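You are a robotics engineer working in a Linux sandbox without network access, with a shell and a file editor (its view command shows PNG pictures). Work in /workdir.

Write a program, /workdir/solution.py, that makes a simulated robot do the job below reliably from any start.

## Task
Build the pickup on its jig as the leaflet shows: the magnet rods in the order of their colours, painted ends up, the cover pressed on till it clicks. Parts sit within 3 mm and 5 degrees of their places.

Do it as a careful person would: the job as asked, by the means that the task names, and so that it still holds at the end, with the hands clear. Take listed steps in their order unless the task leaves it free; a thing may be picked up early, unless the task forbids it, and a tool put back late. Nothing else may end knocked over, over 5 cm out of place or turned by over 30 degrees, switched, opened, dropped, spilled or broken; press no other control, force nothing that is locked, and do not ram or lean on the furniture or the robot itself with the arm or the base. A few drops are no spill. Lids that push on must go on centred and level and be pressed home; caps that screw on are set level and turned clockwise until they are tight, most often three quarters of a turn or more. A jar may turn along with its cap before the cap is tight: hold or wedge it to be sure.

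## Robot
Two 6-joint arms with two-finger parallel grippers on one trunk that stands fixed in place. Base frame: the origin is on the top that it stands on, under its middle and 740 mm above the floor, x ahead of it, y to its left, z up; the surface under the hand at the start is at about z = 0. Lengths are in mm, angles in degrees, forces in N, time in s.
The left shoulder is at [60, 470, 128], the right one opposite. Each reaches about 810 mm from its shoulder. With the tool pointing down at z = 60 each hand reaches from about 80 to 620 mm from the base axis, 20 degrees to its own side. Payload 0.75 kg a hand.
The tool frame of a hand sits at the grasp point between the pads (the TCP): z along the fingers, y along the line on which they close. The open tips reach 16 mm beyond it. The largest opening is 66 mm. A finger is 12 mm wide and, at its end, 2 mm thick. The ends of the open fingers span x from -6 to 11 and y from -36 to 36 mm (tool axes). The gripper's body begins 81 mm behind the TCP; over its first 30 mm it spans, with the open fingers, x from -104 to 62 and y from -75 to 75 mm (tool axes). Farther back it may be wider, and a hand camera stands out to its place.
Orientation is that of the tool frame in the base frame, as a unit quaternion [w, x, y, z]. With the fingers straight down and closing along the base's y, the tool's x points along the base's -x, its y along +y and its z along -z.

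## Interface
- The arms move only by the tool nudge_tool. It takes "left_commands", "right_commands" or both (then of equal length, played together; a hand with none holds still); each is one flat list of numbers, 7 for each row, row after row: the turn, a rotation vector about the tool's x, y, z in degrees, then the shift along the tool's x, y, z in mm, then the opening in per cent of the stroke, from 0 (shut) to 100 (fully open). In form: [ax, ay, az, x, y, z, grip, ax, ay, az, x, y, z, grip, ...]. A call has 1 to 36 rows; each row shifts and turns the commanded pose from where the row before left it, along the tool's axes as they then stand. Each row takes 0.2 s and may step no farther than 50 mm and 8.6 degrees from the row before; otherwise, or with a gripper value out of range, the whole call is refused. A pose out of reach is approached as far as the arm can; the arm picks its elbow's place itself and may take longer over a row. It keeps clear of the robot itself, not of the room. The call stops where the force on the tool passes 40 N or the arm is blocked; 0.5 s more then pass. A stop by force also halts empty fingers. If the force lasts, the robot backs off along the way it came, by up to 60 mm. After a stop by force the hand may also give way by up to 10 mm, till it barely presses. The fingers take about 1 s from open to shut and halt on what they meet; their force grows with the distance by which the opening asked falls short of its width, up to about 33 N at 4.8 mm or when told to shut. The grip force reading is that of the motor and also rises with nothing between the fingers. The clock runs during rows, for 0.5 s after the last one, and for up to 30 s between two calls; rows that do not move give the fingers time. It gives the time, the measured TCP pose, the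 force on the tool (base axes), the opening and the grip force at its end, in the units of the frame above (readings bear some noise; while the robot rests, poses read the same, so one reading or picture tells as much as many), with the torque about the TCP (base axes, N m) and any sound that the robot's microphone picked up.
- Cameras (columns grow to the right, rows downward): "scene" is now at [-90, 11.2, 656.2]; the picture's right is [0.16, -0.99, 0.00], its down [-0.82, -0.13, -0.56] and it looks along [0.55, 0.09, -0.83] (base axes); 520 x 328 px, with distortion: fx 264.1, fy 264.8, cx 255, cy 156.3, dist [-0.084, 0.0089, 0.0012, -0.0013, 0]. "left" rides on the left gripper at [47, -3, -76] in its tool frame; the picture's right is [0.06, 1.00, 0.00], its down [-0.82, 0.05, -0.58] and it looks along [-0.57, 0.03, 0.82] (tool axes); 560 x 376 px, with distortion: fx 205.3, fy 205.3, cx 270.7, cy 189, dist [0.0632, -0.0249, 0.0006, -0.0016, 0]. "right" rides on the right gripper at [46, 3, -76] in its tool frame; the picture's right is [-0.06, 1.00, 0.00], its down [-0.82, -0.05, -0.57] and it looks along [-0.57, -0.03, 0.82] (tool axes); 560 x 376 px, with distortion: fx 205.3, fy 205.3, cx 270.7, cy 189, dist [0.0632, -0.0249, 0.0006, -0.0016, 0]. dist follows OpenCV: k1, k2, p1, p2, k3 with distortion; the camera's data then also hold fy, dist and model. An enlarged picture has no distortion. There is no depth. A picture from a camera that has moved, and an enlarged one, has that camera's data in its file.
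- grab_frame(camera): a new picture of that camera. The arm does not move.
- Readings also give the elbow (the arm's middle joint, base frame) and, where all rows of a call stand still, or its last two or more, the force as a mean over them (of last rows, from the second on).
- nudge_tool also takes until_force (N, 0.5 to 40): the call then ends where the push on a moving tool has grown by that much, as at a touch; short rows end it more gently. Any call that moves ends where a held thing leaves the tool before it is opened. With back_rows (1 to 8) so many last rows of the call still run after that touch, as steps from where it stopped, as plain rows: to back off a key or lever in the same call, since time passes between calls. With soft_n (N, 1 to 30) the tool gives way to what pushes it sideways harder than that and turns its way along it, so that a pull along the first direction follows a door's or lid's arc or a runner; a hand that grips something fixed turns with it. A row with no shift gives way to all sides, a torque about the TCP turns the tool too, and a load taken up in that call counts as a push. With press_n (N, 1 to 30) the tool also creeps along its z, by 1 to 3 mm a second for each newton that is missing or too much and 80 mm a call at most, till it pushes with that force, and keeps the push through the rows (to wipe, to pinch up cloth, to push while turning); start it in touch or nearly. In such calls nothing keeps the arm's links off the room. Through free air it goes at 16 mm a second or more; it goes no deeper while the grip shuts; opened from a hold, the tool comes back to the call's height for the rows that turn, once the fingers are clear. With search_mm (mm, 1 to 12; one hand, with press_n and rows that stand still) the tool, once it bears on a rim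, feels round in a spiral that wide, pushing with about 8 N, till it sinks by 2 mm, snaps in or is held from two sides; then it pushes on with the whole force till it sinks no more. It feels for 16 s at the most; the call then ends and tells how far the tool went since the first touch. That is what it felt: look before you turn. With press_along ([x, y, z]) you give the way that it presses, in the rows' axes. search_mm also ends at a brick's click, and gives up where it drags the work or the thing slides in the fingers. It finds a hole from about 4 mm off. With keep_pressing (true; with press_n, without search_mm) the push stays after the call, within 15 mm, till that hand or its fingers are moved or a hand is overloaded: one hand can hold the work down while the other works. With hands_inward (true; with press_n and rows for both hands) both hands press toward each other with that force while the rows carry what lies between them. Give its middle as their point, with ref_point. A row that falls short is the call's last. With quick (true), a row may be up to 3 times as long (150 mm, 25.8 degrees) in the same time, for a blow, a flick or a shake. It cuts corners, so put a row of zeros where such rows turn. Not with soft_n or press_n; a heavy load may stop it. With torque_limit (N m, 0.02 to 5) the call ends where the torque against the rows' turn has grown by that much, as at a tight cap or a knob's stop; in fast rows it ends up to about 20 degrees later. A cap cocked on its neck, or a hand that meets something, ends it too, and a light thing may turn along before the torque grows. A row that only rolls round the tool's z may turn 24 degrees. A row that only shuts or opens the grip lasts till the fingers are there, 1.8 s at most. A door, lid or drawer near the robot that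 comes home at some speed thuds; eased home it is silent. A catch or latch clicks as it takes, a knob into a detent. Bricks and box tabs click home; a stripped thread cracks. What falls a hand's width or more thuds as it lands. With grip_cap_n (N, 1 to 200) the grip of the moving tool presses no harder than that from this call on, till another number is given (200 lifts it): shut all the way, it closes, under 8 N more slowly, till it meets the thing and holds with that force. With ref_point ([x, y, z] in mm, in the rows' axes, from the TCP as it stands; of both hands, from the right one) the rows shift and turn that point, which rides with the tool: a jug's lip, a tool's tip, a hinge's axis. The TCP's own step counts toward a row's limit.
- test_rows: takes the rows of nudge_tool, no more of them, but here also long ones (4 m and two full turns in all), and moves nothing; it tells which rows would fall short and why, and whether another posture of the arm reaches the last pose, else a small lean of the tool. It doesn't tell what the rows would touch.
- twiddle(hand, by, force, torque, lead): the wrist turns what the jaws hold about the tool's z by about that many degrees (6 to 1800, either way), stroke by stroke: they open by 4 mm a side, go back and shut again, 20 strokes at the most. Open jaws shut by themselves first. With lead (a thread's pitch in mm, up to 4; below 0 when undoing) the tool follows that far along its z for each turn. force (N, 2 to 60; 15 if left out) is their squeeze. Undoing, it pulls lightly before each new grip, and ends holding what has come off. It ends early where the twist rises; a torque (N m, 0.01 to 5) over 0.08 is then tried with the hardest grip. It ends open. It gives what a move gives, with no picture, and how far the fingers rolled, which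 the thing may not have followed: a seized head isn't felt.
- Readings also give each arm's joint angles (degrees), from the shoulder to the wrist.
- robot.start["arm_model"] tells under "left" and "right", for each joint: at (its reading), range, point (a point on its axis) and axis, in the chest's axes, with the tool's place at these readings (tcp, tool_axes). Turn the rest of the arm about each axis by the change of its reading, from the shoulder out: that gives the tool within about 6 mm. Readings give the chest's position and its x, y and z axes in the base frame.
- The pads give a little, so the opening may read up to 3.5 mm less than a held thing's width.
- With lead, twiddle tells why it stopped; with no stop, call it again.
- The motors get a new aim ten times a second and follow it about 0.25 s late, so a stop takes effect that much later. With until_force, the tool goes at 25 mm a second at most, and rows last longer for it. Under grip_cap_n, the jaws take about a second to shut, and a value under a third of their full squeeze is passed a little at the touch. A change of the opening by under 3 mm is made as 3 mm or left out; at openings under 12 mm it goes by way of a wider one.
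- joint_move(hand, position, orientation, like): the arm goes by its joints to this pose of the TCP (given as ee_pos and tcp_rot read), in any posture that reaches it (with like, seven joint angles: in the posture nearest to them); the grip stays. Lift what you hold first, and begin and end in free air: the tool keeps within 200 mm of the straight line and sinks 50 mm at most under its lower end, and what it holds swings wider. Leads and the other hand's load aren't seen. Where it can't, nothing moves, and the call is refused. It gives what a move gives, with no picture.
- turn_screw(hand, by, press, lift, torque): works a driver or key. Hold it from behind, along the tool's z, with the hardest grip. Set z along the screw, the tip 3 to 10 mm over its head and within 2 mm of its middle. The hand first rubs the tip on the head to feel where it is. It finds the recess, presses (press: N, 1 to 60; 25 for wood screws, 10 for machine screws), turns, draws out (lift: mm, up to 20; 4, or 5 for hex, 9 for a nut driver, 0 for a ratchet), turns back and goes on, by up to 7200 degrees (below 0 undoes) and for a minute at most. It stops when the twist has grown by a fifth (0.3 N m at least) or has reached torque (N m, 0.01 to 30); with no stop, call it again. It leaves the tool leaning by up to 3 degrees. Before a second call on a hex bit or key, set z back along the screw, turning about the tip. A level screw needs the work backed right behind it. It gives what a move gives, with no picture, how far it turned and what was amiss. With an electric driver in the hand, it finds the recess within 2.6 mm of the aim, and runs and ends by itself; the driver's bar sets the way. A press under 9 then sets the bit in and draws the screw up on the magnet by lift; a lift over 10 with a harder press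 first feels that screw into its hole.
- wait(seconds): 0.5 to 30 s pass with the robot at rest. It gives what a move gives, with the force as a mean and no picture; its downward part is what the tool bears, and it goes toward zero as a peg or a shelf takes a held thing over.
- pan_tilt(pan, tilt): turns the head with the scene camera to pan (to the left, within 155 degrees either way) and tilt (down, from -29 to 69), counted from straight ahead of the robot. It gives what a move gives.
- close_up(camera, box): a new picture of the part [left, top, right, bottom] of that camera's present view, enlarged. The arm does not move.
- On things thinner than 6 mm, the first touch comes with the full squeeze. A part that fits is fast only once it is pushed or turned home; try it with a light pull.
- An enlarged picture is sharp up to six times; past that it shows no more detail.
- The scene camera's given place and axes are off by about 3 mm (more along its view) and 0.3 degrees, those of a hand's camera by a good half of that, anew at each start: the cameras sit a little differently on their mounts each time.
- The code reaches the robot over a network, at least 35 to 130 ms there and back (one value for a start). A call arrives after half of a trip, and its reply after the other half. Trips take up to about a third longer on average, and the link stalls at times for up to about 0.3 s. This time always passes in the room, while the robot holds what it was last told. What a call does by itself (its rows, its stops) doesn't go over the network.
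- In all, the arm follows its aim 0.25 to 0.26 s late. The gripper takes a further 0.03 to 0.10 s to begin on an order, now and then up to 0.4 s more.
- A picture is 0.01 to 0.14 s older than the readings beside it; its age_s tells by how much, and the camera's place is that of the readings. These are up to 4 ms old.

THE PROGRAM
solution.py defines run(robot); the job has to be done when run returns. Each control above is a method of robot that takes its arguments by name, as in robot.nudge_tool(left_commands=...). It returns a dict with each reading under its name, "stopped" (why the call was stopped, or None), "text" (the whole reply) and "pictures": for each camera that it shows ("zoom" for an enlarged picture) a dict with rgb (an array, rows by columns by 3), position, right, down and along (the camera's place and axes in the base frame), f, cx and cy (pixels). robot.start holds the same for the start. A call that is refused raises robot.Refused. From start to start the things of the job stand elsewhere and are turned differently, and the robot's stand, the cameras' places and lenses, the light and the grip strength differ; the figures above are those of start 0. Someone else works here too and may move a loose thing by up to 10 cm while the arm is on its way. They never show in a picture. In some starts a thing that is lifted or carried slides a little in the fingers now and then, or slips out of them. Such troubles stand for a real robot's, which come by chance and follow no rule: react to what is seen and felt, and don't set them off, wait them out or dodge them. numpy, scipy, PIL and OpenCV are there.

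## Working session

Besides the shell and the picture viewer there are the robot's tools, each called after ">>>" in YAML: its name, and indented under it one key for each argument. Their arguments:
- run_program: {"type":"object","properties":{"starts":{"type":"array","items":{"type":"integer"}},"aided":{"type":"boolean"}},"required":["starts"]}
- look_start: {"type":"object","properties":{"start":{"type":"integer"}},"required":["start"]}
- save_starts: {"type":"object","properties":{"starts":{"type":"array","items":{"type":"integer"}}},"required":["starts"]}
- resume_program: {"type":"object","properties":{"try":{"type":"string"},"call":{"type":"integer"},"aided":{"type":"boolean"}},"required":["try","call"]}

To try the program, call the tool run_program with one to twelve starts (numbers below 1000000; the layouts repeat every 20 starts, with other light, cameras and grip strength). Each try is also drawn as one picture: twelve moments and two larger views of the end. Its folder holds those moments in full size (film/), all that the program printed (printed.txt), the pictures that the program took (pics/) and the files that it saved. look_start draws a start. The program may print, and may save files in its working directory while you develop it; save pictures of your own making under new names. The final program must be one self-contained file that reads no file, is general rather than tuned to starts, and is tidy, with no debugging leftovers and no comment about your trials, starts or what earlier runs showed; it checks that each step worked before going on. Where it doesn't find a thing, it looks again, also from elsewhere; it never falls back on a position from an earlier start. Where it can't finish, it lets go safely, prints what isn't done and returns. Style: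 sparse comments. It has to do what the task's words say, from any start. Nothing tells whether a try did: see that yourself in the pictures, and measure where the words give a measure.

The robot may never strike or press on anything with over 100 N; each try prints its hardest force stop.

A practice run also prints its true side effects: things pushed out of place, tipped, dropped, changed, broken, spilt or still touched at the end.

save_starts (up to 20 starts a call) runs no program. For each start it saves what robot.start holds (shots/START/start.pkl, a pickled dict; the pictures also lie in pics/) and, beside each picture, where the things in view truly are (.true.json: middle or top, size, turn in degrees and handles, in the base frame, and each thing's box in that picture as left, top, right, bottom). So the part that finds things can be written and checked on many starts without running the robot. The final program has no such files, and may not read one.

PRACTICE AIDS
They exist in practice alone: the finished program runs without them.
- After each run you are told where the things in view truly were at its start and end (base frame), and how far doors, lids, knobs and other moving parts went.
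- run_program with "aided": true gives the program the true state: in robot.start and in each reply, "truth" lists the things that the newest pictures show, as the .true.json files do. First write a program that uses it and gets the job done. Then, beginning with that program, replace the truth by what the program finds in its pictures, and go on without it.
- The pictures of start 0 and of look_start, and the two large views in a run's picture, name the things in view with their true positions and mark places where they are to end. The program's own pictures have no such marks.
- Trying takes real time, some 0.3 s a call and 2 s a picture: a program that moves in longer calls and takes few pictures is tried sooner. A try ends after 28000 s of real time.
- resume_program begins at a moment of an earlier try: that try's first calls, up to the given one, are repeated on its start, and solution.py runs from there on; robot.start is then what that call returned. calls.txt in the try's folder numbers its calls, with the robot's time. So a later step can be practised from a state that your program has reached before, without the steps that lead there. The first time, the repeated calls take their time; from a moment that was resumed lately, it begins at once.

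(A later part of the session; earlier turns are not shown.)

View /tmp/a.png

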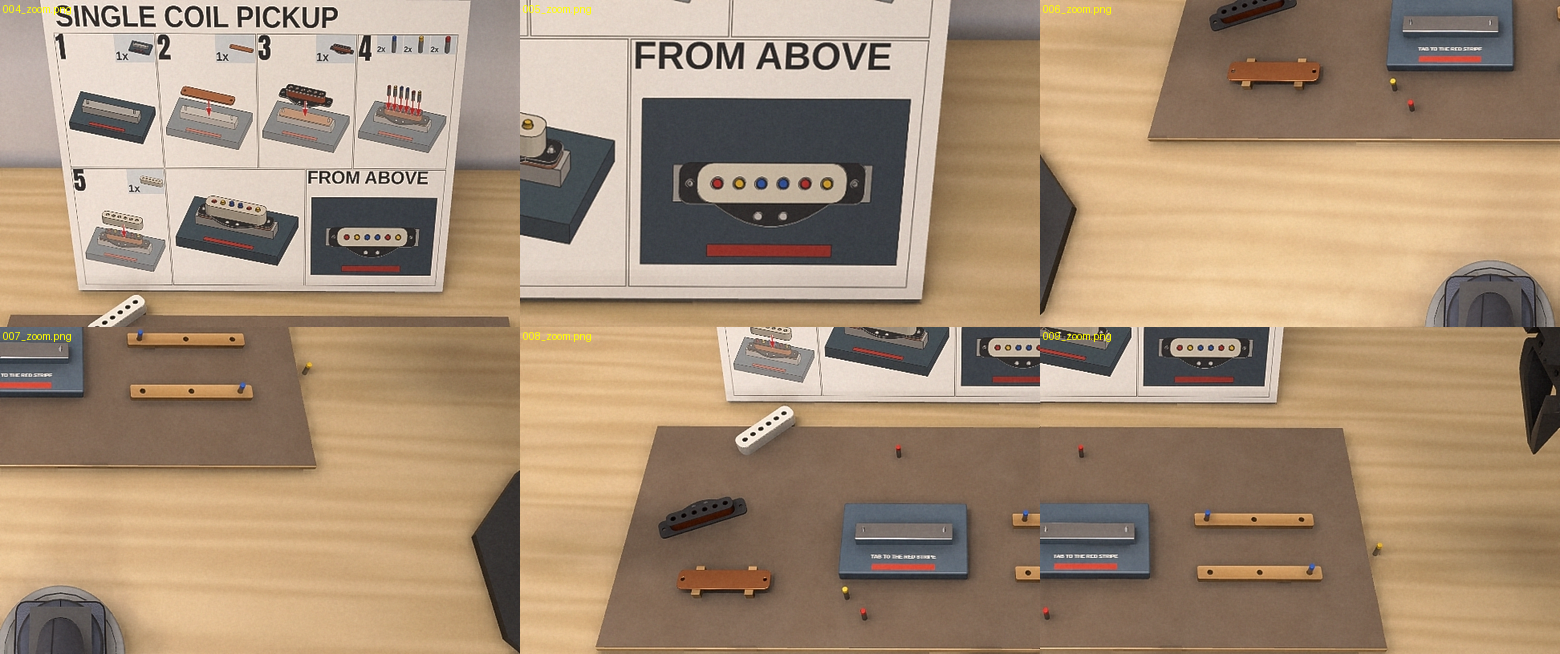

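```bash
cd /workdir && cat mk.sh && wc -l src/*.py && cat src/a_geo.py src/b_arm.py
```

```text
#!/bin/sh
# mk.sh [extra dev files]: development build
cd /workdir; cat src/a_geo.py src/b_arm.py src/c_vis.py src/d_parts.py src/e_find.py src/f_job.py "$@" src/dev.py > solution.py; python3 -c "import solution" && python3 -m pyflakes solution.py 2>/dev/null | head
   78 src/a_geo.py
  280 src/b_arm.py
  205 src/c_vis.py
  104 src/d_parts.py
   57 src/dev.py
  241 src/e_find.py
  512 src/f_job.py
   24 src/x_aided.py
   45 src/x_drop.py
   38 src/x_fall.py
   43 src/x_mess.py
  213 src/x_try1.py
 1840 total
"""Builds a single-coil pickup on its jig: plate, bobbin, six magnet rods, cover."""
import collections
import itertools

import cv2
import numpy as np
from scipy.optimize import least_squares
from scipy.spatial.transform import Rotation
from scipy.stats import theilslopes


# ---------------------------------------------------------------- geometry (mm, degrees)

def rot(v):
    return cv2.Rodrigues(np.radians(np.asarray(v, float)))[0]


def rotvec(R):
    return Rotation.from_matrix(R).as_rotvec(degrees=True)


def frame(R=np.eye(3), p=(0, 0, 0)):
    M = np.eye(4)
    M[:3, :3], M[:3, 3] = R, p
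    return M


def shift(x=0., y=0., z=0.):
    return frame(p=(x, y, z))


def turn(x=0., y=0., z=0.):
    return frame(rot((x, y, z)))


def twist(v):
    return frame(rot(v[3:]), v[:3])


def untwist(M):
    return np.r_[M[:3, 3], rotvec(M[:3, :3])]


def inv(M):
    return frame(M[:3, :3].T, -M[:3, :3].T @ M[:3, 3])


def at(M, P):
    return np.asarray(P, float) @ M[:3, :3].T + M[:3, 3]


def norm(v):
    return np.linalg.norm(v, axis=-1)


def unit(v):
    return v / np.maximum(norm(v), 1e-9)[..., None]


def heading(M):
    return np.degrees(np.arctan2(M[1, 0], M[0, 0]))


def lean(M):
    return np.degrees(np.arccos(np.clip(M[2, 2], -1, 1)))


def level(M):
    return shift(*M[:3, 3]) @ turn(z=heading(M))


def box_corners(low, high):
    return np.array(list(itertools.product(*zip(low, high))))


class Failed(Exception):
    pass


# ---------------------------------------------------------------- arms

JOINTS = [0, 1, 3, 4, 5, 6]                       # the third reading is no joint
FINGER = np.array([[18.3, 22.3, -31.6], [8.8, 1.7, 15.8], [8.8, 0, 15.8], [-1.2, 0, 15.8], [-26.8, 7, -56.6]])
TIP = np.array([3.8, 0, 15.8])                    # middle of the fingertips in the tool frame
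STROKE = 66.
LEAD = np.array([[-.3, -.3, -1.2, 0, -.2, -.3],    # aim less position of a joint that runs backward
                 [.3, -.3, -.05, .1, .1, .35]])    # and forward
STILL = np.array([.04, .04, .08, .02, .02, .1])   # smaller steps are not worth taking
SHOULDER = np.eye(6)[1]
CARRY = 85.                                       # height of the fingertips on their way
ELBOW_ROOM = 495.                                 # how far the elbows may stand out sideways


class Chain:
    def __init__(self, start, hand):
        model = start['arm_model'][hand]
        chest = frame(np.array(start['chest axes']).T, start['chest position'])
        self.zero = np.array(model['at'])[JOINTS]
        self.range = np.array(model['range'])[JOINTS]
        self.points = at(chest, np.array(model['point'])[JOINTS])
        self.axes = unit(np.array(model['axis'])[JOINTS] @ chest[:3, :3].T)
        self.tool = frame(rot(rotvec(chest[:3, :3] @ np.array(model['tool_axes']).T)), at(chest, model['tcp']))

    def walk(self, q):
        M, points, axes = np.eye(4), [], []
        for p, a, angle in zip(self.points, self.axes, q - self.zero):
            points.append(at(M, p))
            axes.append(M[:3, :3] @ a)
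            R = rot(a * angle)
            M = M @ frame(R, p - R @ p)
        return M @ self.tool, np.array(points), np.array(axes)

    def fk(self, q):
        return self.walk(q)[0]

    def jacobian(self, q, point=(0, 0, 0)):
        M, points, axes = self.walk(q)
        return M, np.vstack([np.radians(np.cross(axes, at(M, point) - points).T), axes.T])

    def ik(self, goal, q):
        for _ in range(30):
            M, J = self.jacobian(q)
            error = np.r_[goal[:3, 3] - M[:3, 3], rotvec(goal[:3, :3] @ M[:3, :3].T)]
            if np.abs(error).max() < 1e-3:
                return q
            step = np.linalg.lstsq(J, error, rcond=None)[0]
            q = q + step * min(1, 15 / np.abs(step).max())
        return None

    def posture(self, goal):
        """The elbow-up joint angles for a pose of the hand, or None."""
        q = np.array([self.zero[0], 10, 75, 0, 95, 0.])
        bearing = [np.angle(complex(*(M[:2, 3] - self.points[0, :2])), deg=True) for M in (self.fk(q), goal)]
        q[0] += (bearing[1] - bearing[0]) * self.axes[0, 2]
        M, _, axes = self.walk(q)
        q[5] += (heading(goal) - heading(M)) * np.sign(axes[5, 2])
        q = self.ik(goal, q)
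        if q is None:
            return None
        q[5] = (q[5] + 180) % 360 - 180
        return q if q[2] > 15 and ((q > self.range[:, 0] + 2) & (q < self.range[:, 1] - 2)).all() else None


def tool_reading(reply, hand):
    return frame(Rotation.from_quat(np.roll(reply[hand + '_tcp_rot'], -1)).as_matrix(), reply[hand + '_ee_pos'])


class Arm:
    """One arm. Poses given to it and by it are true ones; self.q and self.aim are in the motors' own terms."""

    def __init__(self, robot, hand):
        self.robot, self.hand = robot, hand
        self.side = 1 if hand == 'left' else -1
        self.chain = Chain(robot.start, hand)
        self.base = self.chain.points[0, :2]
        self.rest = shift(300, self.side * 330, 230) @ turn(z=180 - self.side * 30) @ turn(x=180)
        self.offset = np.zeros(6)
        self.lens = robot.start['pictures'][hand]
        self.mount = inv(tool_reading(robot.start, hand)) @ View(self.lens).cam
        self.learned = np.zeros((2, 6))
        self.opening = STROKE                     # goes out with the next move
        self.jig = None                           # the jig as this arm's camera places it
        self.snapped = False
        self.read(robot.start)
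        self.aim, self.adrift = self.q.copy(), True

    def read(self, reply):
        joints = np.array(reply[self.hand + '_joint angles'])[JOINTS]
        precise = self.chain.ik(tool_reading(reply, self.hand), joints)
        self.q = joints if precise is None else precise
        self.gap = reply[self.hand + '_finger_gap']
        self.text, self.stopped = reply.get('text', ''), reply.get('stopped')
        self.snapped |= 'snap' in self.text or 'click' in self.text

    def pose(self):
        return self.chain.fk(self.q + self.offset)

    def strain(self, goal):
        """How awkward a pose is for the arm; infinite if it can't take it."""
        q = self.chain.posture(goal)
        if q is None or q[2] < 21 or np.abs(q - self.offset)[[3, 5]].max() > 172:
            return np.inf
        if self.side * self.chain.walk(q)[1][2, 1] > ELBOW_ROOM:
            return np.inf
        return (np.maximum([(45 - q[2]) / 12, (50 - q[4]) / 12, (abs(q[5]) - 150) / 10], 0) ** 2).sum()

    def hover(self, goal, height):
        """A pose that high over the goal, drawn in or out as far as the arm needs."""
        outward = unit(goal[:2, 3] - self.base)
        for distance in sorted(range(-90, 91, 5), key=abs):
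            pose = shift(*outward * distance, height) @ goal
            if self.strain(pose) < np.inf:
                return pose
        raise Failed(f'a pose is out of the {self.hand} arm\'s reach')

    def anchor(self, goal):
        """An absolute move in free air, after which the commanded pose is known exactly."""
        q = self.chain.posture(goal) - self.offset
        reading = self.chain.fk(q)
        try:
            self.read(self.robot.joint_move(
                hand=self.hand, position=reading[:3, 3].tolist(), like=np.insert(q, 2, 0).tolist(),
                orientation=np.roll(Rotation.from_matrix(reading[:3, :3]).as_quat(), 1).tolist()))
        except self.robot.Refused:
            return self.move(goal, 12)
        self.aim, self.adrift = (self.q.copy(), True) if self.stopped else (q, False)

    def play(self, aims, **options):
        """Sends joint aims as rows; False if the arm was stopped on the way."""
        steps, previous = [], self.aim
        for q in aims:
            step = untwist(inv(self.chain.fk(previous)) @ self.chain.fk(q))
            count = int(max(norm(step[:3]) / 44, norm(step[3:]) / 7.8)) + 1
            steps += [previous + (q - previous) * (k + 1) / count for k in range(count)]
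            previous = q
        for first in range(0, len(steps), 36):
            poses = [self.chain.fk(q) for q in [self.aim] + steps[first:first + 36]]
            rows = [[*np.roll(untwist(inv(a) @ b), 3), self.opening / STROKE * 100] for a, b in zip(poses, poses[1:])]
            self.read(self.robot.nudge_tool(**{self.hand + '_commands': np.ravel(rows).tolist()}, **options))
            self.aim = steps[first:first + 36][-1]
            if self.stopped or 'out of reach' in self.text or 'press_n' in options:
                self.aim, self.adrift = self.q.copy(), True
                return False
        return True

    def lead(self, q):
        points = self.chain.walk(q)[1]
        lead = LEAD + self.learned
        lead[0, 1] -= norm(points[[2, 4], :2] - self.base) @ [.002, .0027]   # the shoulder's friction grows with its load
        return lead

    def follow(self, path, joints=range(6), rest=None, free=True):
        """Runs joints along a path with a lead for friction, then eases their motors so that nothing creeps."""
        start, used = self.q, np.isin(np.arange(6), joints)
        rest = self.aim if rest is None else rest
        aims, way, mark = [], np.zeros(6), start
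        for q in path:
            moved = np.abs(q - mark) > STILL
            way, mark = np.where(moved, np.sign(q - mark), way), np.where(moved, q, mark)
            lead = self.lead(q)
            aims.append(np.where(used, q + lead.mean(0) + way * (lead[1] - lead[0]) / 2, rest))
        done = self.play(aims + [aims[-1]] * 2 + [np.where(used, path[-1] + lead.mean(0), rest)])
        if done and free and not self.adrift:
            miss = np.clip(path[-1] - self.q, -.6, .6) * used * (np.abs(self.q - start) > 3 * STILL) * (way != 0)
            self.learned += np.where(way == np.array([[-1], [1]]), 1, .4) * miss * [.4, .5, .35, .2, .2, .4]
        return done

    def path_to(self, goal, step):
        start, end = self.q + self.offset, self.chain.posture(goal)
        if end is None:
            raise Failed(f'a pose is out of the {self.hand} arm\'s reach')
        origin = self.pose()[:3, 3]
        count = int(max(norm(goal[:3, 3] - origin) / step, np.abs(end - start).max() / 7)) + 1
        path = []
        for s in (np.arange(count) + 1) / count:
            seed = start + s * (end - start)
            pose = self.chain.fk(seed)
            point = origin + s * (goal[:3, 3] - origin)
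            if norm((goal[:3, 3] - origin)[:2]) > 60:     # a swing round the shoulder keeps the elbow in
                point[:2] = pose[:2, 3]
            q = self.chain.ik(frame(pose[:3, :3], point), seed)
            path.append((seed if q is None or q[2] < 20 else q) - self.offset)
        return path

    def move(self, goal, step=25., free=True):
        self.follow(self.path_to(goal, step), free=free)
        if self.stopped:
            raise Failed(f'the {self.hand} arm was stopped ({self.stopped})')

    def rise(self, height=CARRY, step=8.):
        """Lifts the fingertips to a height, straight up at first."""
        tool = self.pose()
        climb = height - at(tool, TIP)[2]
        if climb > 30:
            self.move(self.hover(tool, 18), step / 2, free=False)
        if climb > 3:
            self.move(self.hover(tool, climb), step * 1.5)
        if self.adrift:
            self.anchor(self.hover(tool, max(climb, 0)))

    def travel(self, goal, height):
        """Goes to that height over a goal, at carrying height on the way."""
        self.rise()
        self.move(self.hover(goal, max(CARRY - at(goal, TIP)[2], height + 3)))
        self.move(self.hover(goal, height), 14)

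    def above(self, goal, point, height):
        """The pose from which the shoulder alone lowers a point of the tool by that height to the goal."""
        q = self.chain.posture(goal)
        if q is None:
            raise Failed(f'a pose is out of the {self.hand} arm\'s reach')
        return self.chain.fk(q + SHOULDER * height / self.chain.jacobian(q, point)[1][2, 1])

    def correction(self, goal, point):
        """Steps of shoulder and wrist that bring a point of the tool to its goal, and the sideways miss they mend."""
        M, J = self.chain.jacobian(self.q + self.offset, point)
        error = np.r_[at(goal, point) - at(M, point), rotvec(goal[:3, :3] @ M[:3, :3].T)[2]]
        step = np.zeros(6)
        step[[1, 3, 4, 5]] = np.linalg.solve(J[np.ix_([0, 1, 2, 5], [1, 3, 4, 5])], error)
        return step, J[:2, 3:] @ step[3:], J[2, 1]

    def trim(self, goal, point, height, within, yaw_within):
        """Brings a point of the tool over its goal with the wrist, which has the least friction."""
        for _ in range(4):
            step, miss, rate = self.correction(goal, point)
            off = abs(step[1] * rate + height)
            trace('trim', miss, -step[1] * rate, step[5])
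            if norm(miss) < within and off < max(1., .4 * height) and abs(step[5]) < yaw_within:
                return
            if norm(miss) > 3.5:
                self.move(self.above(goal, point, height), 8)
                continue
            rest = self.aim + .7 * step * [0, 0, 0, 1, 1, 0]
            joints = [1] * int(off > max(.8, .35 * height)) + [5] * int(abs(step[5]) > .6 * yaw_within)
            if joints:
                self.follow([self.q + step + SHOULDER * height / rate], joints, rest)
            else:
                self.play([rest])

    def lower(self, goal, point, beyond):
        """Lowers a point of the tool to its goal and beyond, as far as what it meets lets it."""
        step, _, rate = self.correction(goal, point)
        drop = step[1] - beyond / rate
        count = int(abs(drop * rate) / 1.5) + 1
        self.follow([self.q + SHOULDER * drop * (k + 1) / count for k in range(count)], [1], free=False)

    def relax(self):
        self.play([self.q + self.lead(self.q).mean(0)] * 2)

    def press(self, force, rows):
        self.play([self.aim] * rows, press_n=force, press_along=(-self.pose()[2, :3]).tolist())

    def grip(self, opening):
        self.opening = opening
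        self.play([self.aim] * 3)

    def look(self, points, margin):
        """A close-up round some points."""
        box = zoom_box(self.lens, at(inv(self.pose() @ self.mount), points), margin)
        view = View(self.robot.close_up(camera=self.hand, box=box)['pictures']['zoom'])
        view.tool = self.pose()
        view.cam = view.tool @ self.mount
        view.hide_fingers(view.tool, self.gap)
        return view


def zoom_box(lens, points, margin):
    """The box of a camera's picture that holds points given in its own axes, with a margin in mm."""
    size = np.array(lens['rgb'].shape[1::-1], float)
    points = np.atleast_2d(points)
    depth = np.maximum(points[:, 2:], 20.)
    uv = np.clip(points[:, :2] / depth, -2, 2) * lens['f'] + [lens['cx'], lens['cy']]
    pad = margin * lens['f'] / depth
    low, high = np.clip((uv - pad).min(0), 0, size), np.clip((uv + pad).max(0), 0, size)
    half = size / 2 * max(((high - low) / size).max(), 1 / 6)
    middle = np.clip((low + high) / 2, half, size - half)
    return np.r_[middle - half, middle + half].tolist()
```

```bash
cd /workdir && cat src/c_vis.py src/d_parts.py
```

```text
# ---------------------------------------------------------------- edge models

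ANY, LIGHTER, WARMER = np.array([[0, 0, 0, 0], [.58, .58, .58, 0], [0, 0, 0, 1]])   # what an edge's outer side looks like


def outline(length, width, radius, counts=(24, 6, 4), centre=(0, 0)):
    points, normals = [], []
    for side in (1, -1):
        for t in (np.arange(counts[0]) + .5) / counts[0] * 2 - 1:
            points.append([t * (length / 2 - radius - .5), side * width / 2])
            normals.append([0, side])
        for t in (np.arange(counts[1]) + .5) / max(counts[1], 1) * 2 - 1:
            points.append([side * length / 2, t * max(width / 2 - radius - .5, .3)])
            normals.append([side, 0])
    for d in arc(0, 0, 1, 4 * counts[2])[1]:
        points.append(np.sign(d) * [length / 2 - radius, width / 2 - radius] + radius * d)
        normals.append(d)
    return np.array(points) + centre, np.array(normals, float)


def arc(x, y, radius, count=16, start=0., end=360.):
    a = np.radians(start + (np.arange(count) + .5) / max(count, 1) * (end - start))
    normals = np.c_[np.cos(a), np.sin(a)]
    return normals * radius + [x, y], normals


def rim(curve, profile, hole=False, outside=ANY, face=0):
    """Edge samples of a plane curve swept along a profile of (offset, z); the outermost one in the picture counts.
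    With face 1 or -1 they show only from above or from below."""
    points, normals = curve
    count = len(points)
    profile = (list(profile) + [profile[-1]] * 4)[:4]
    out = np.c_[normals, np.zeros(count)]
    return dict(P=np.stack([np.c_[points + normals * o, np.full(count, z)] for o, z in profile], 1), N=out,
                T=np.cross([0, 0, 1], out), side=np.full(count, -1 if hole else 1), outside=np.tile(outside, (count, 1)),
                face=np.full(count, face))


def line(a, b, count, out, outside=ANY):
    a, b = np.array(a, float), np.array(b, float)
    points = a + (b - a) * ((np.arange(count) + .5) / count)[:, None]
    return dict(P=np.repeat(points[:, None], 4, 1), N=np.tile(np.array(out, float), (count, 1)),
                T=np.tile(unit(b - a), (count, 1)), side=np.ones(count), outside=np.tile(outside, (count, 1)),
                face=np.zeros(count))


def join(*models):
    return {key: np.concatenate([m[key] for m in models]) for key in models[0]}


def finger_corners(gap, side):
    return (FINGER + [0, gap / 2, 0]) * [1, side, 1]


def finger_model(gap):
    edges = []
    for side in (1, -1):
        outer, edge, front, back, heel = finger_corners(gap, side)
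        edges += [line(front + .1 * (back - front), back - .1 * (back - front), 10, (0, -side, 0), LIGHTER),
                  line(back + .03 * (heel - back), back + .5 * (heel - back), 14, (0, -side, 0), LIGHTER),
                  line(edge + .03 * (outer - edge), edge + .5 * (outer - edge), 14, (1, 0, 0), LIGHTER)]
    return join(*edges)


# ---------------------------------------------------------------- pictures

class View:
    """An undistorted picture with its camera's pose and the regions that the fingers hide."""

    def __init__(self, picture):
        self.rgb, self.f = picture['rgb'], picture['f']
        self.centre = np.array([picture['cx'], picture['cy']])
        if picture.get('dist') is not None:
            lens = np.array([[self.f, 0, picture['cx']], [0, picture['fy'], picture['cy']], [0, 0, 1]])
            square = lens.copy()
            square[1, 1] = self.f
            self.rgb = cv2.undistort(self.rgb, lens, np.array(picture['dist'], float), None, square)
        U, _, V = np.linalg.svd(np.array([picture[k] for k in ('right', 'down', 'along')], float).T)
        self.cam = frame(U @ V, picture['position'])
        self.img = cv2.GaussianBlur(self.rgb.astype(np.float32), (0, 0), .7)
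        self.layers = np.dstack([self.img, 60 * np.log((self.img[..., 0] + 8) / (self.img[..., 2] + 8))])
        self.size = np.array(self.rgb.shape[1::-1])
        self.hidden = np.zeros(self.rgb.shape[:2], np.uint8)
        self.blocks = []

    def project(self, P):
        Q = at(inv(self.cam), P)
        return Q[..., :2] / np.maximum(Q[..., 2:], 1.) * self.f + self.centre

    def ray(self, uv):
        d = (np.asarray(uv, float) - self.centre) / self.f
        return np.concatenate([d, np.ones(d.shape[:-1] + (1,))], -1) @ self.cam[:3, :3].T

    def on_plane(self, uv, z):
        d = self.ray(uv)
        return self.cam[:3, 3] + d * (z - self.cam[2, 3]) / np.minimum(d[..., 2:], -1e-3)

    def scale(self, P):
        return self.f / np.maximum(at(inv(self.cam), P)[..., 2], 1.)

    def sample(self, uv, img=None):
        uv = uv.astype(np.float32)
        return cv2.remap(self.img if img is None else img, uv[..., 0], uv[..., 1], cv2.INTER_CUBIC,
                         borderMode=cv2.BORDER_REPLICATE)

    def hide_fingers(self, tool, gap):
        for side in (1, -1):
            uv = self.project(at(tool, finger_corners(gap, side)))
            far = [uv[4] + 20 * (uv[4] - uv[3]), uv[0] + 20 * (uv[0] - uv[1])]
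            cv2.fillPoly(self.hidden, [np.vstack([uv, far]).round().astype(np.int32)], 1)
        self.hidden = cv2.dilate(self.hidden, np.ones((7, 7), np.uint8))

    def shows(self, uv):
        ij = np.clip(uv, 0, self.size - 1).astype(int)
        return ((uv > 3) & (uv < self.size - 4)).all(-1) & (self.hidden[ij[..., 1], ij[..., 0]] == 0)

    def blocked(self, P, blocks):
        """Which points lie behind one of the boxes (pose, low corner, high corner)."""
        behind = np.zeros(len(P), bool)
        for M, low, high in blocks:
            eye = at(inv(M), self.cam[:3, 3])
            d = at(inv(M), P) - eye + 1e-9
            t = np.sort([(np.array(low) - eye) / d, (np.array(high) - eye) / d], axis=0)
            enter, leave = t[0].max(1), t[1].min(1)
            behind |= (enter < leave) & (enter > 0) & (enter < .99)
        return behind

    def layout(self, model, M, own=()):
        """Where the model's edges should lie: model points, pixels, normals, visibility."""
        P = at(M, model['P'])
        uv = self.project(P)
        along = self.project(P[:, 0] + .1 * model['T'] @ M[:3, :3].T) - uv[:, 0]
        out = self.project(P[:, 0] + .1 * model['N'] @ M[:3, :3].T) - uv[:, 0]
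        n = unit(np.c_[along[:, 1], -along[:, 0]])
        n *= np.where((n * out).sum(1) < 0, -1, 1)[:, None]
        pick = np.arange(len(n)), np.argmax((uv * n[:, None]).sum(2) * model['side'][:, None], 1)
        seen = self.shows(uv[pick]) & ~self.blocked(P[pick], self.blocks + [(M, *box) for box in own])
        facing = model['face'] * (unit(self.cam[:3, 3] - P[pick]) @ M[:3, 2]) >= .25 * np.abs(model['face'])
        return model['P'][pick], uv[pick], n, seen & facing

    def edges(self, uv, n, outside, reach):
        """Distance along each normal to the most likely edge."""
        s = np.arange(-reach - 1, reach + 1.01, .5)
        profile = self.sample(uv[:, None] + s[None, :, None] * n[:, None], self.layers)
        step, s = profile[:, 2:] - profile[:, :-2], s[1:-1]
        power = np.where(outside.any(1)[:, None], (step * outside[:, None]).sum(2), norm(step[..., :3]))
        k = np.clip(np.argmax(power * np.exp(-.5 * (s / reach) ** 2), 1), 1, len(s) - 2)
        a, b, c = (power[np.arange(len(k)), k + d] for d in (-1, 0, 1))
        found = (b >= a) & (b >= c) & (b > 2.5)
        return np.where(found, s[k] + .25 * (a - c) / np.minimum(a - 2 * b + c, -1e-6), 0), found


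def fit(view, model, M, sigma, own=(), reaches=(8, 6, 4, 3, 2, 2), prior=None):
    """Moves the pose till the model's edges lie on the picture's; gives the share of edges that agree."""
    prior = M if prior is None else prior
    stiffness = 1 / np.array(sigma, float) ** 2
    for reach in reaches:
        P, uv, n, seen = view.layout(model, M, own)
        d, found = view.edges(uv, n, model['outside'], reach)
        use = seen & found
        P, target, n = P[use], (uv + d[:, None] * n)[use], n[use]
        for _ in range(4):
            C = inv(view.cam) @ M
            Q = at(C, P)
            r = ((target - view.project(at(M, P))) * n).sum(1)
            g = np.c_[n, -(n * Q[:, :2]).sum(1) / Q[:, 2]] * (view.f / Q[:, 2:]) @ C[:3, :3]
            J = np.c_[g, np.radians(np.cross(P, g))]
            w = 1 / (1 + (r / max(.5, reach / 4)) ** 2) ** 2
            M = M @ twist(np.linalg.solve(J.T @ (J * w[:, None]) + np.diag(stiffness),
                                          J.T @ (w * r) + stiffness * untwist(inv(M) @ prior)))
    return M, (np.abs(r) < 1).sum() / max(seen.sum(), .2 * len(seen))


def slide(view, model, poses, radius, own=(), step=3):
    """Slides each candidate pose across the picture to where the edge directions match best; the best come first."""
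    small = cv2.GaussianBlur(view.img, (0, 0), step * .5)[::step, ::step]
    gx, gy = (cv2.Sobel(small, cv2.CV_32F, *d, scale=.125) for d in ((1, 0), (0, 1)))
    energy = ((gx * gx + gy * gy).sum(2) + 25) * (1 + 99. * view.hidden[::step, ::step])
    r = max(int(radius / step), 1)
    a, b = (np.pad(cv2.GaussianBlur(x.sum(2) / energy, (0, 0), .8), 2 * r + 1) for x in (gx * gx - gy * gy, 2 * gx * gy))
    found = []
    for M in poses:
        _, uv, n, seen = view.layout(model, M, own)
        score = np.zeros((2 * r + 1, 2 * r + 1))
        for (i, j), (nx, ny) in zip((uv[seen] / step).round().astype(int) + r + 1, n[seen]):
            window = np.s_[j:j + 2 * r + 1, i:i + 2 * r + 1]
            score += (nx * nx - ny * ny) * a[window] + 2 * nx * ny * b[window]
        j, i = np.unravel_index(score.argmax(), score.shape)
        offset = view.cam[:3, :2] @ [i - r, j - r] * step / view.scale(M[:3, 3])
        found.append((score[j, i], shift(*offset) @ M))
    return [M for _, M in sorted(found, key=lambda pair: -pair[0])]


def best(fits):
    return max(fits, key=lambda pair: pair[1])


def locate(view, model, M, sigma, radius, own=(), guesses=24, reaches=(6, 4, 3, 2, 2), step=3, tries=4):
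    """Searches round a pose that is known to about sigma, and to a radius in mm across the picture."""
    ray = unit(at(inv(M), view.cam[:3, 3]))
    scatter = np.random.default_rng(0).uniform(-1, 1, (guesses, 4)) * np.r_[sigma[2], sigma[3:]]
    poses = [M] + [M @ twist(np.r_[ray * s[0], s[1:]]) for s in scatter]
    starts = slide(view, model, poses, radius * view.scale(M[:3, 3]), own, step)[:tries]
    return best(fit(view, model, start, sigma, own, reaches, M) for start in starts)


# ---------------------------------------------------------------- the parts
# Own axes: x along the length, the tab and the red stripe at -y, z up from the underside.
# The jig's z counts from the top of its bar; a rod's from its unpainted end.

BOARD, BAR = 9., 35.                              # heights over the table
PINS, PIN_TOP = (-39., 39.), 8.4
HOLES = (np.arange(6) - 2.5) * 10.4
WOOD = np.array([145., 122., 96.])                # mean colour of the table and the board in neutral light


Hold = collections.namedtuple('Hold', 'pose width')   # where the fingertips go, with z towards the hand


class Part:
    """A kind of part: its edges, the coloured boxes that make it up and the boxes that hide its own edges."""

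    def __init__(self, name, edges, solids, own=(), seat=0., hold=0., width=0., symmetry=180, spare=()):
        self.name, self.edges, self.own, self.seat = name, edges, own, seat
        self.solids, self.tones = np.array([solid[:2] for solid in solids], float), [solid[2] for solid in solids]
        self.low, self.high = self.solids[:, 0].min(0), self.solids[:, 1].max(0)
        self.middle = (self.low + self.high) / 2
        self.corners = box_corners(self.low, self.high)
        self.turns, self.ways = range(0, 360, symmetry), range(0, symmetry, 180)   # yaws that look alike, and unlike
        self.sigma = np.array([6, 6, 4, 1.5, 1.5, 5])   # how well its pose is known from one look
        self.holds = [Hold(turn(z=yaw) @ shift(z=hold), width) for yaw in self.ways]
        self.spare = [Hold(shift(z=self.middle[2]) @ turn(x=roll) @ turn(z=yaw) @ shift(-x, 0, -depth), width)
                      for roll, x, depth, width in spare for yaw in (0, 180)]   # near an end, for when it has fallen over


class Rod(Part):
    def __init__(self, colour, length):
        cap = join(rim(arc(0, 0, 2.5, 32), [(-.5, length), (0, length - .5), (0, length - 4)]),
                   rim(arc(0, 0, 2, 12, -90, 90), [(0, length)]))
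        solids = [((-2.5, -2.5, 0), (2.5, 2.5, length), None), ((-2, -2, length - 3), (2, 2, length), colour)]
        super().__init__(colour + ' rod', cap, solids, seat=2., hold=length - 10.5, width=5., symmetry=15)
        self.colour, self.length = colour, length
        self.sigma = np.array([6, 6, 4, .5, .5, .01])
        self.foot = rim(arc(0, 0, 2.5, 12, -70, 70), [(-.5, 0), (0, .5)])


JIG_COLOURS = join(
    rim(outline(123.7, 80, 3, (24, 16, 0)), [(-1.7, -12), (-.5, -12.5), (0, -13.7)], outside=WARMER),
    rim(outline(60.2, 6.1, 0, (20, 10, 0), (0, -33)), [(0, -11.9)], outside=-WARMER))
JIG = Part('jig', join(
    JIG_COLOURS, rim(outline(93.3, 17.6, 1, (16, 6, 0)), [(0, -.15)]),
    *[rim(arc(x, 0, 1.4, 10), [(0, .3), (0, PIN_TOP - 2.5), (-1, PIN_TOP)]) for x in PINS]),
    [((-62, -40, -14), (62, 40, 0), None)])
PLATE = Part('plate', join(
    rim(outline(88, 20, 5), [(-.3, 2), (0, 1.7), (0, .3), (-.3, 0)]),
    *[rim(arc(x, 0, 2.1), [(.2, 2), (0, 1.8), (0, .2), (.2, 0)], True) for x in PINS]),
    [((-44, -10, 0), (44, 10, 2), 'copper')], hold=-4., width=20.)
BOBBIN = Part('bobbin', join(
    rim(outline(88, 20, 5), [(0, 2), (0, 0)]),
    rim(outline(66, 14.4, 5.5), [(0, 15)]),
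    rim(arc(0, 14.6, 35.6, 24, 240, 300), [(0, 2), (0, 0)]),
    *[rim(arc(x, 0, 1.9), [(0, 2), (0, 0)], True, face=face) for x in PINS for face in (1, -1)],
    *[rim(arc(x, 0, 2.8), [(0, 15), (0, 13.5)], True, LIGHTER, 1) for x in HOLES],
    *[rim(arc(x, 0, 2.8, 10), [(0, 0)], True, face=-1) for x in HOLES],
    *[rim(arc(x, -16.1, 2), [(0, 2.3)], outside=-LIGHTER, face=1) for x in (-6, 6)]),
    [((-44, -10, 0), (44, 10, 2), 'black'), ((-33, -7.6, 13.5), (33, 7.6, 15), 'black'),
     ((-32, -7, 2), (32, 7, 13.5), 'copper'), ((-19, -20, 0), (19, -10, 2), 'black')],
    [((-33, -7.6, 2.5), (33, 7.6, 13)), ((-24, -12, -1), (24, -9, 3.2)), ((-36, -9, .4), (36, 9, 1.6)), ((-16, -16, .4), (16, -9, 1.6))],
    seat=2., hold=5., width=14.4, symmetry=360, spare=[(90, 25, 2, 15), (-90, 25, 2, 15), (180, 33, 0, 20)])
COVER = Part('cover', join(
    rim(outline(71, 19, 7.5), [(-.3, 14), (0, 13.7), (0, 0)]),
    rim(outline(67.5, 15.5, 5.75), [(0, 0)], True, LIGHTER, -1),
    *[rim(arc(x, 0, 3.1), [(0, 13.9), (0, 13)], True, LIGHTER, face) for x in HOLES for face in (1, -1)]),
    [((-35.5, -9.5, 0), (35.5, 9.5, 14), 'white')],
    seat=4., hold=4., width=19.)
RODS = {colour: Rod(colour, length) for colour, length in (('red', 18.), ('yellow', 19.5), ('blue', 21.))}


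class Thing:
    def __init__(self, part, pose):
        self.part, self.pose = part, pose

    def top(self):
        """Points along the upper edge of its box."""
        low, high = self.part.low, self.part.high
        points = outline(*(high - low)[:2], 2, (12, 4, 1), (low + high)[:2] / 2)[0]
        return at(self.pose, np.c_[points, np.full(len(points), high[2])])


def grasp(tilt, roll=0.):
    """The tool's pose with the fingertips at the origin, pointing down, the hand leaning to +x by tilt."""
    return turn(x=roll) @ turn(y=tilt) @ turn(x=180) @ shift(*-TIP)


def finger_room(tool, gap, points):
    """The least distance of some points from the fingers and the space between them."""
    x, y, z = at(inv(tool), points).T
    up = TIP[2] - z
    return np.max([-1.2 - .354 * up - x, x - 8.8 - .2 * up, np.abs(y) - gap / 2 - 1.7 - .435 * up, -up], 0).min()


def body_room(tool, leaflet):
    """The least distance of the gripper's body from the table, the leaflet and the head's post."""
    hull = at(tool, [[x, y, -81] for x, y in ((-104, -25), (-104, 25), (-30, -75), (-30, 75), (30, -75), (30, 75))]
              + [[64, y, -64] for y in (-25, 25)])
    post = at(inv(tool), [[-.14 * z, 0, z] for z in range(60, 260, 20)])
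    beside = norm(np.maximum(np.abs(post - [-21, 0, -130]) - [83, 75, 50], 0)).min() - 20
    return min(hull[:, 2].min() - BOARD, (at(inv(leaflet), hull) @ [-1, 0, .72]).min(), beside)
```

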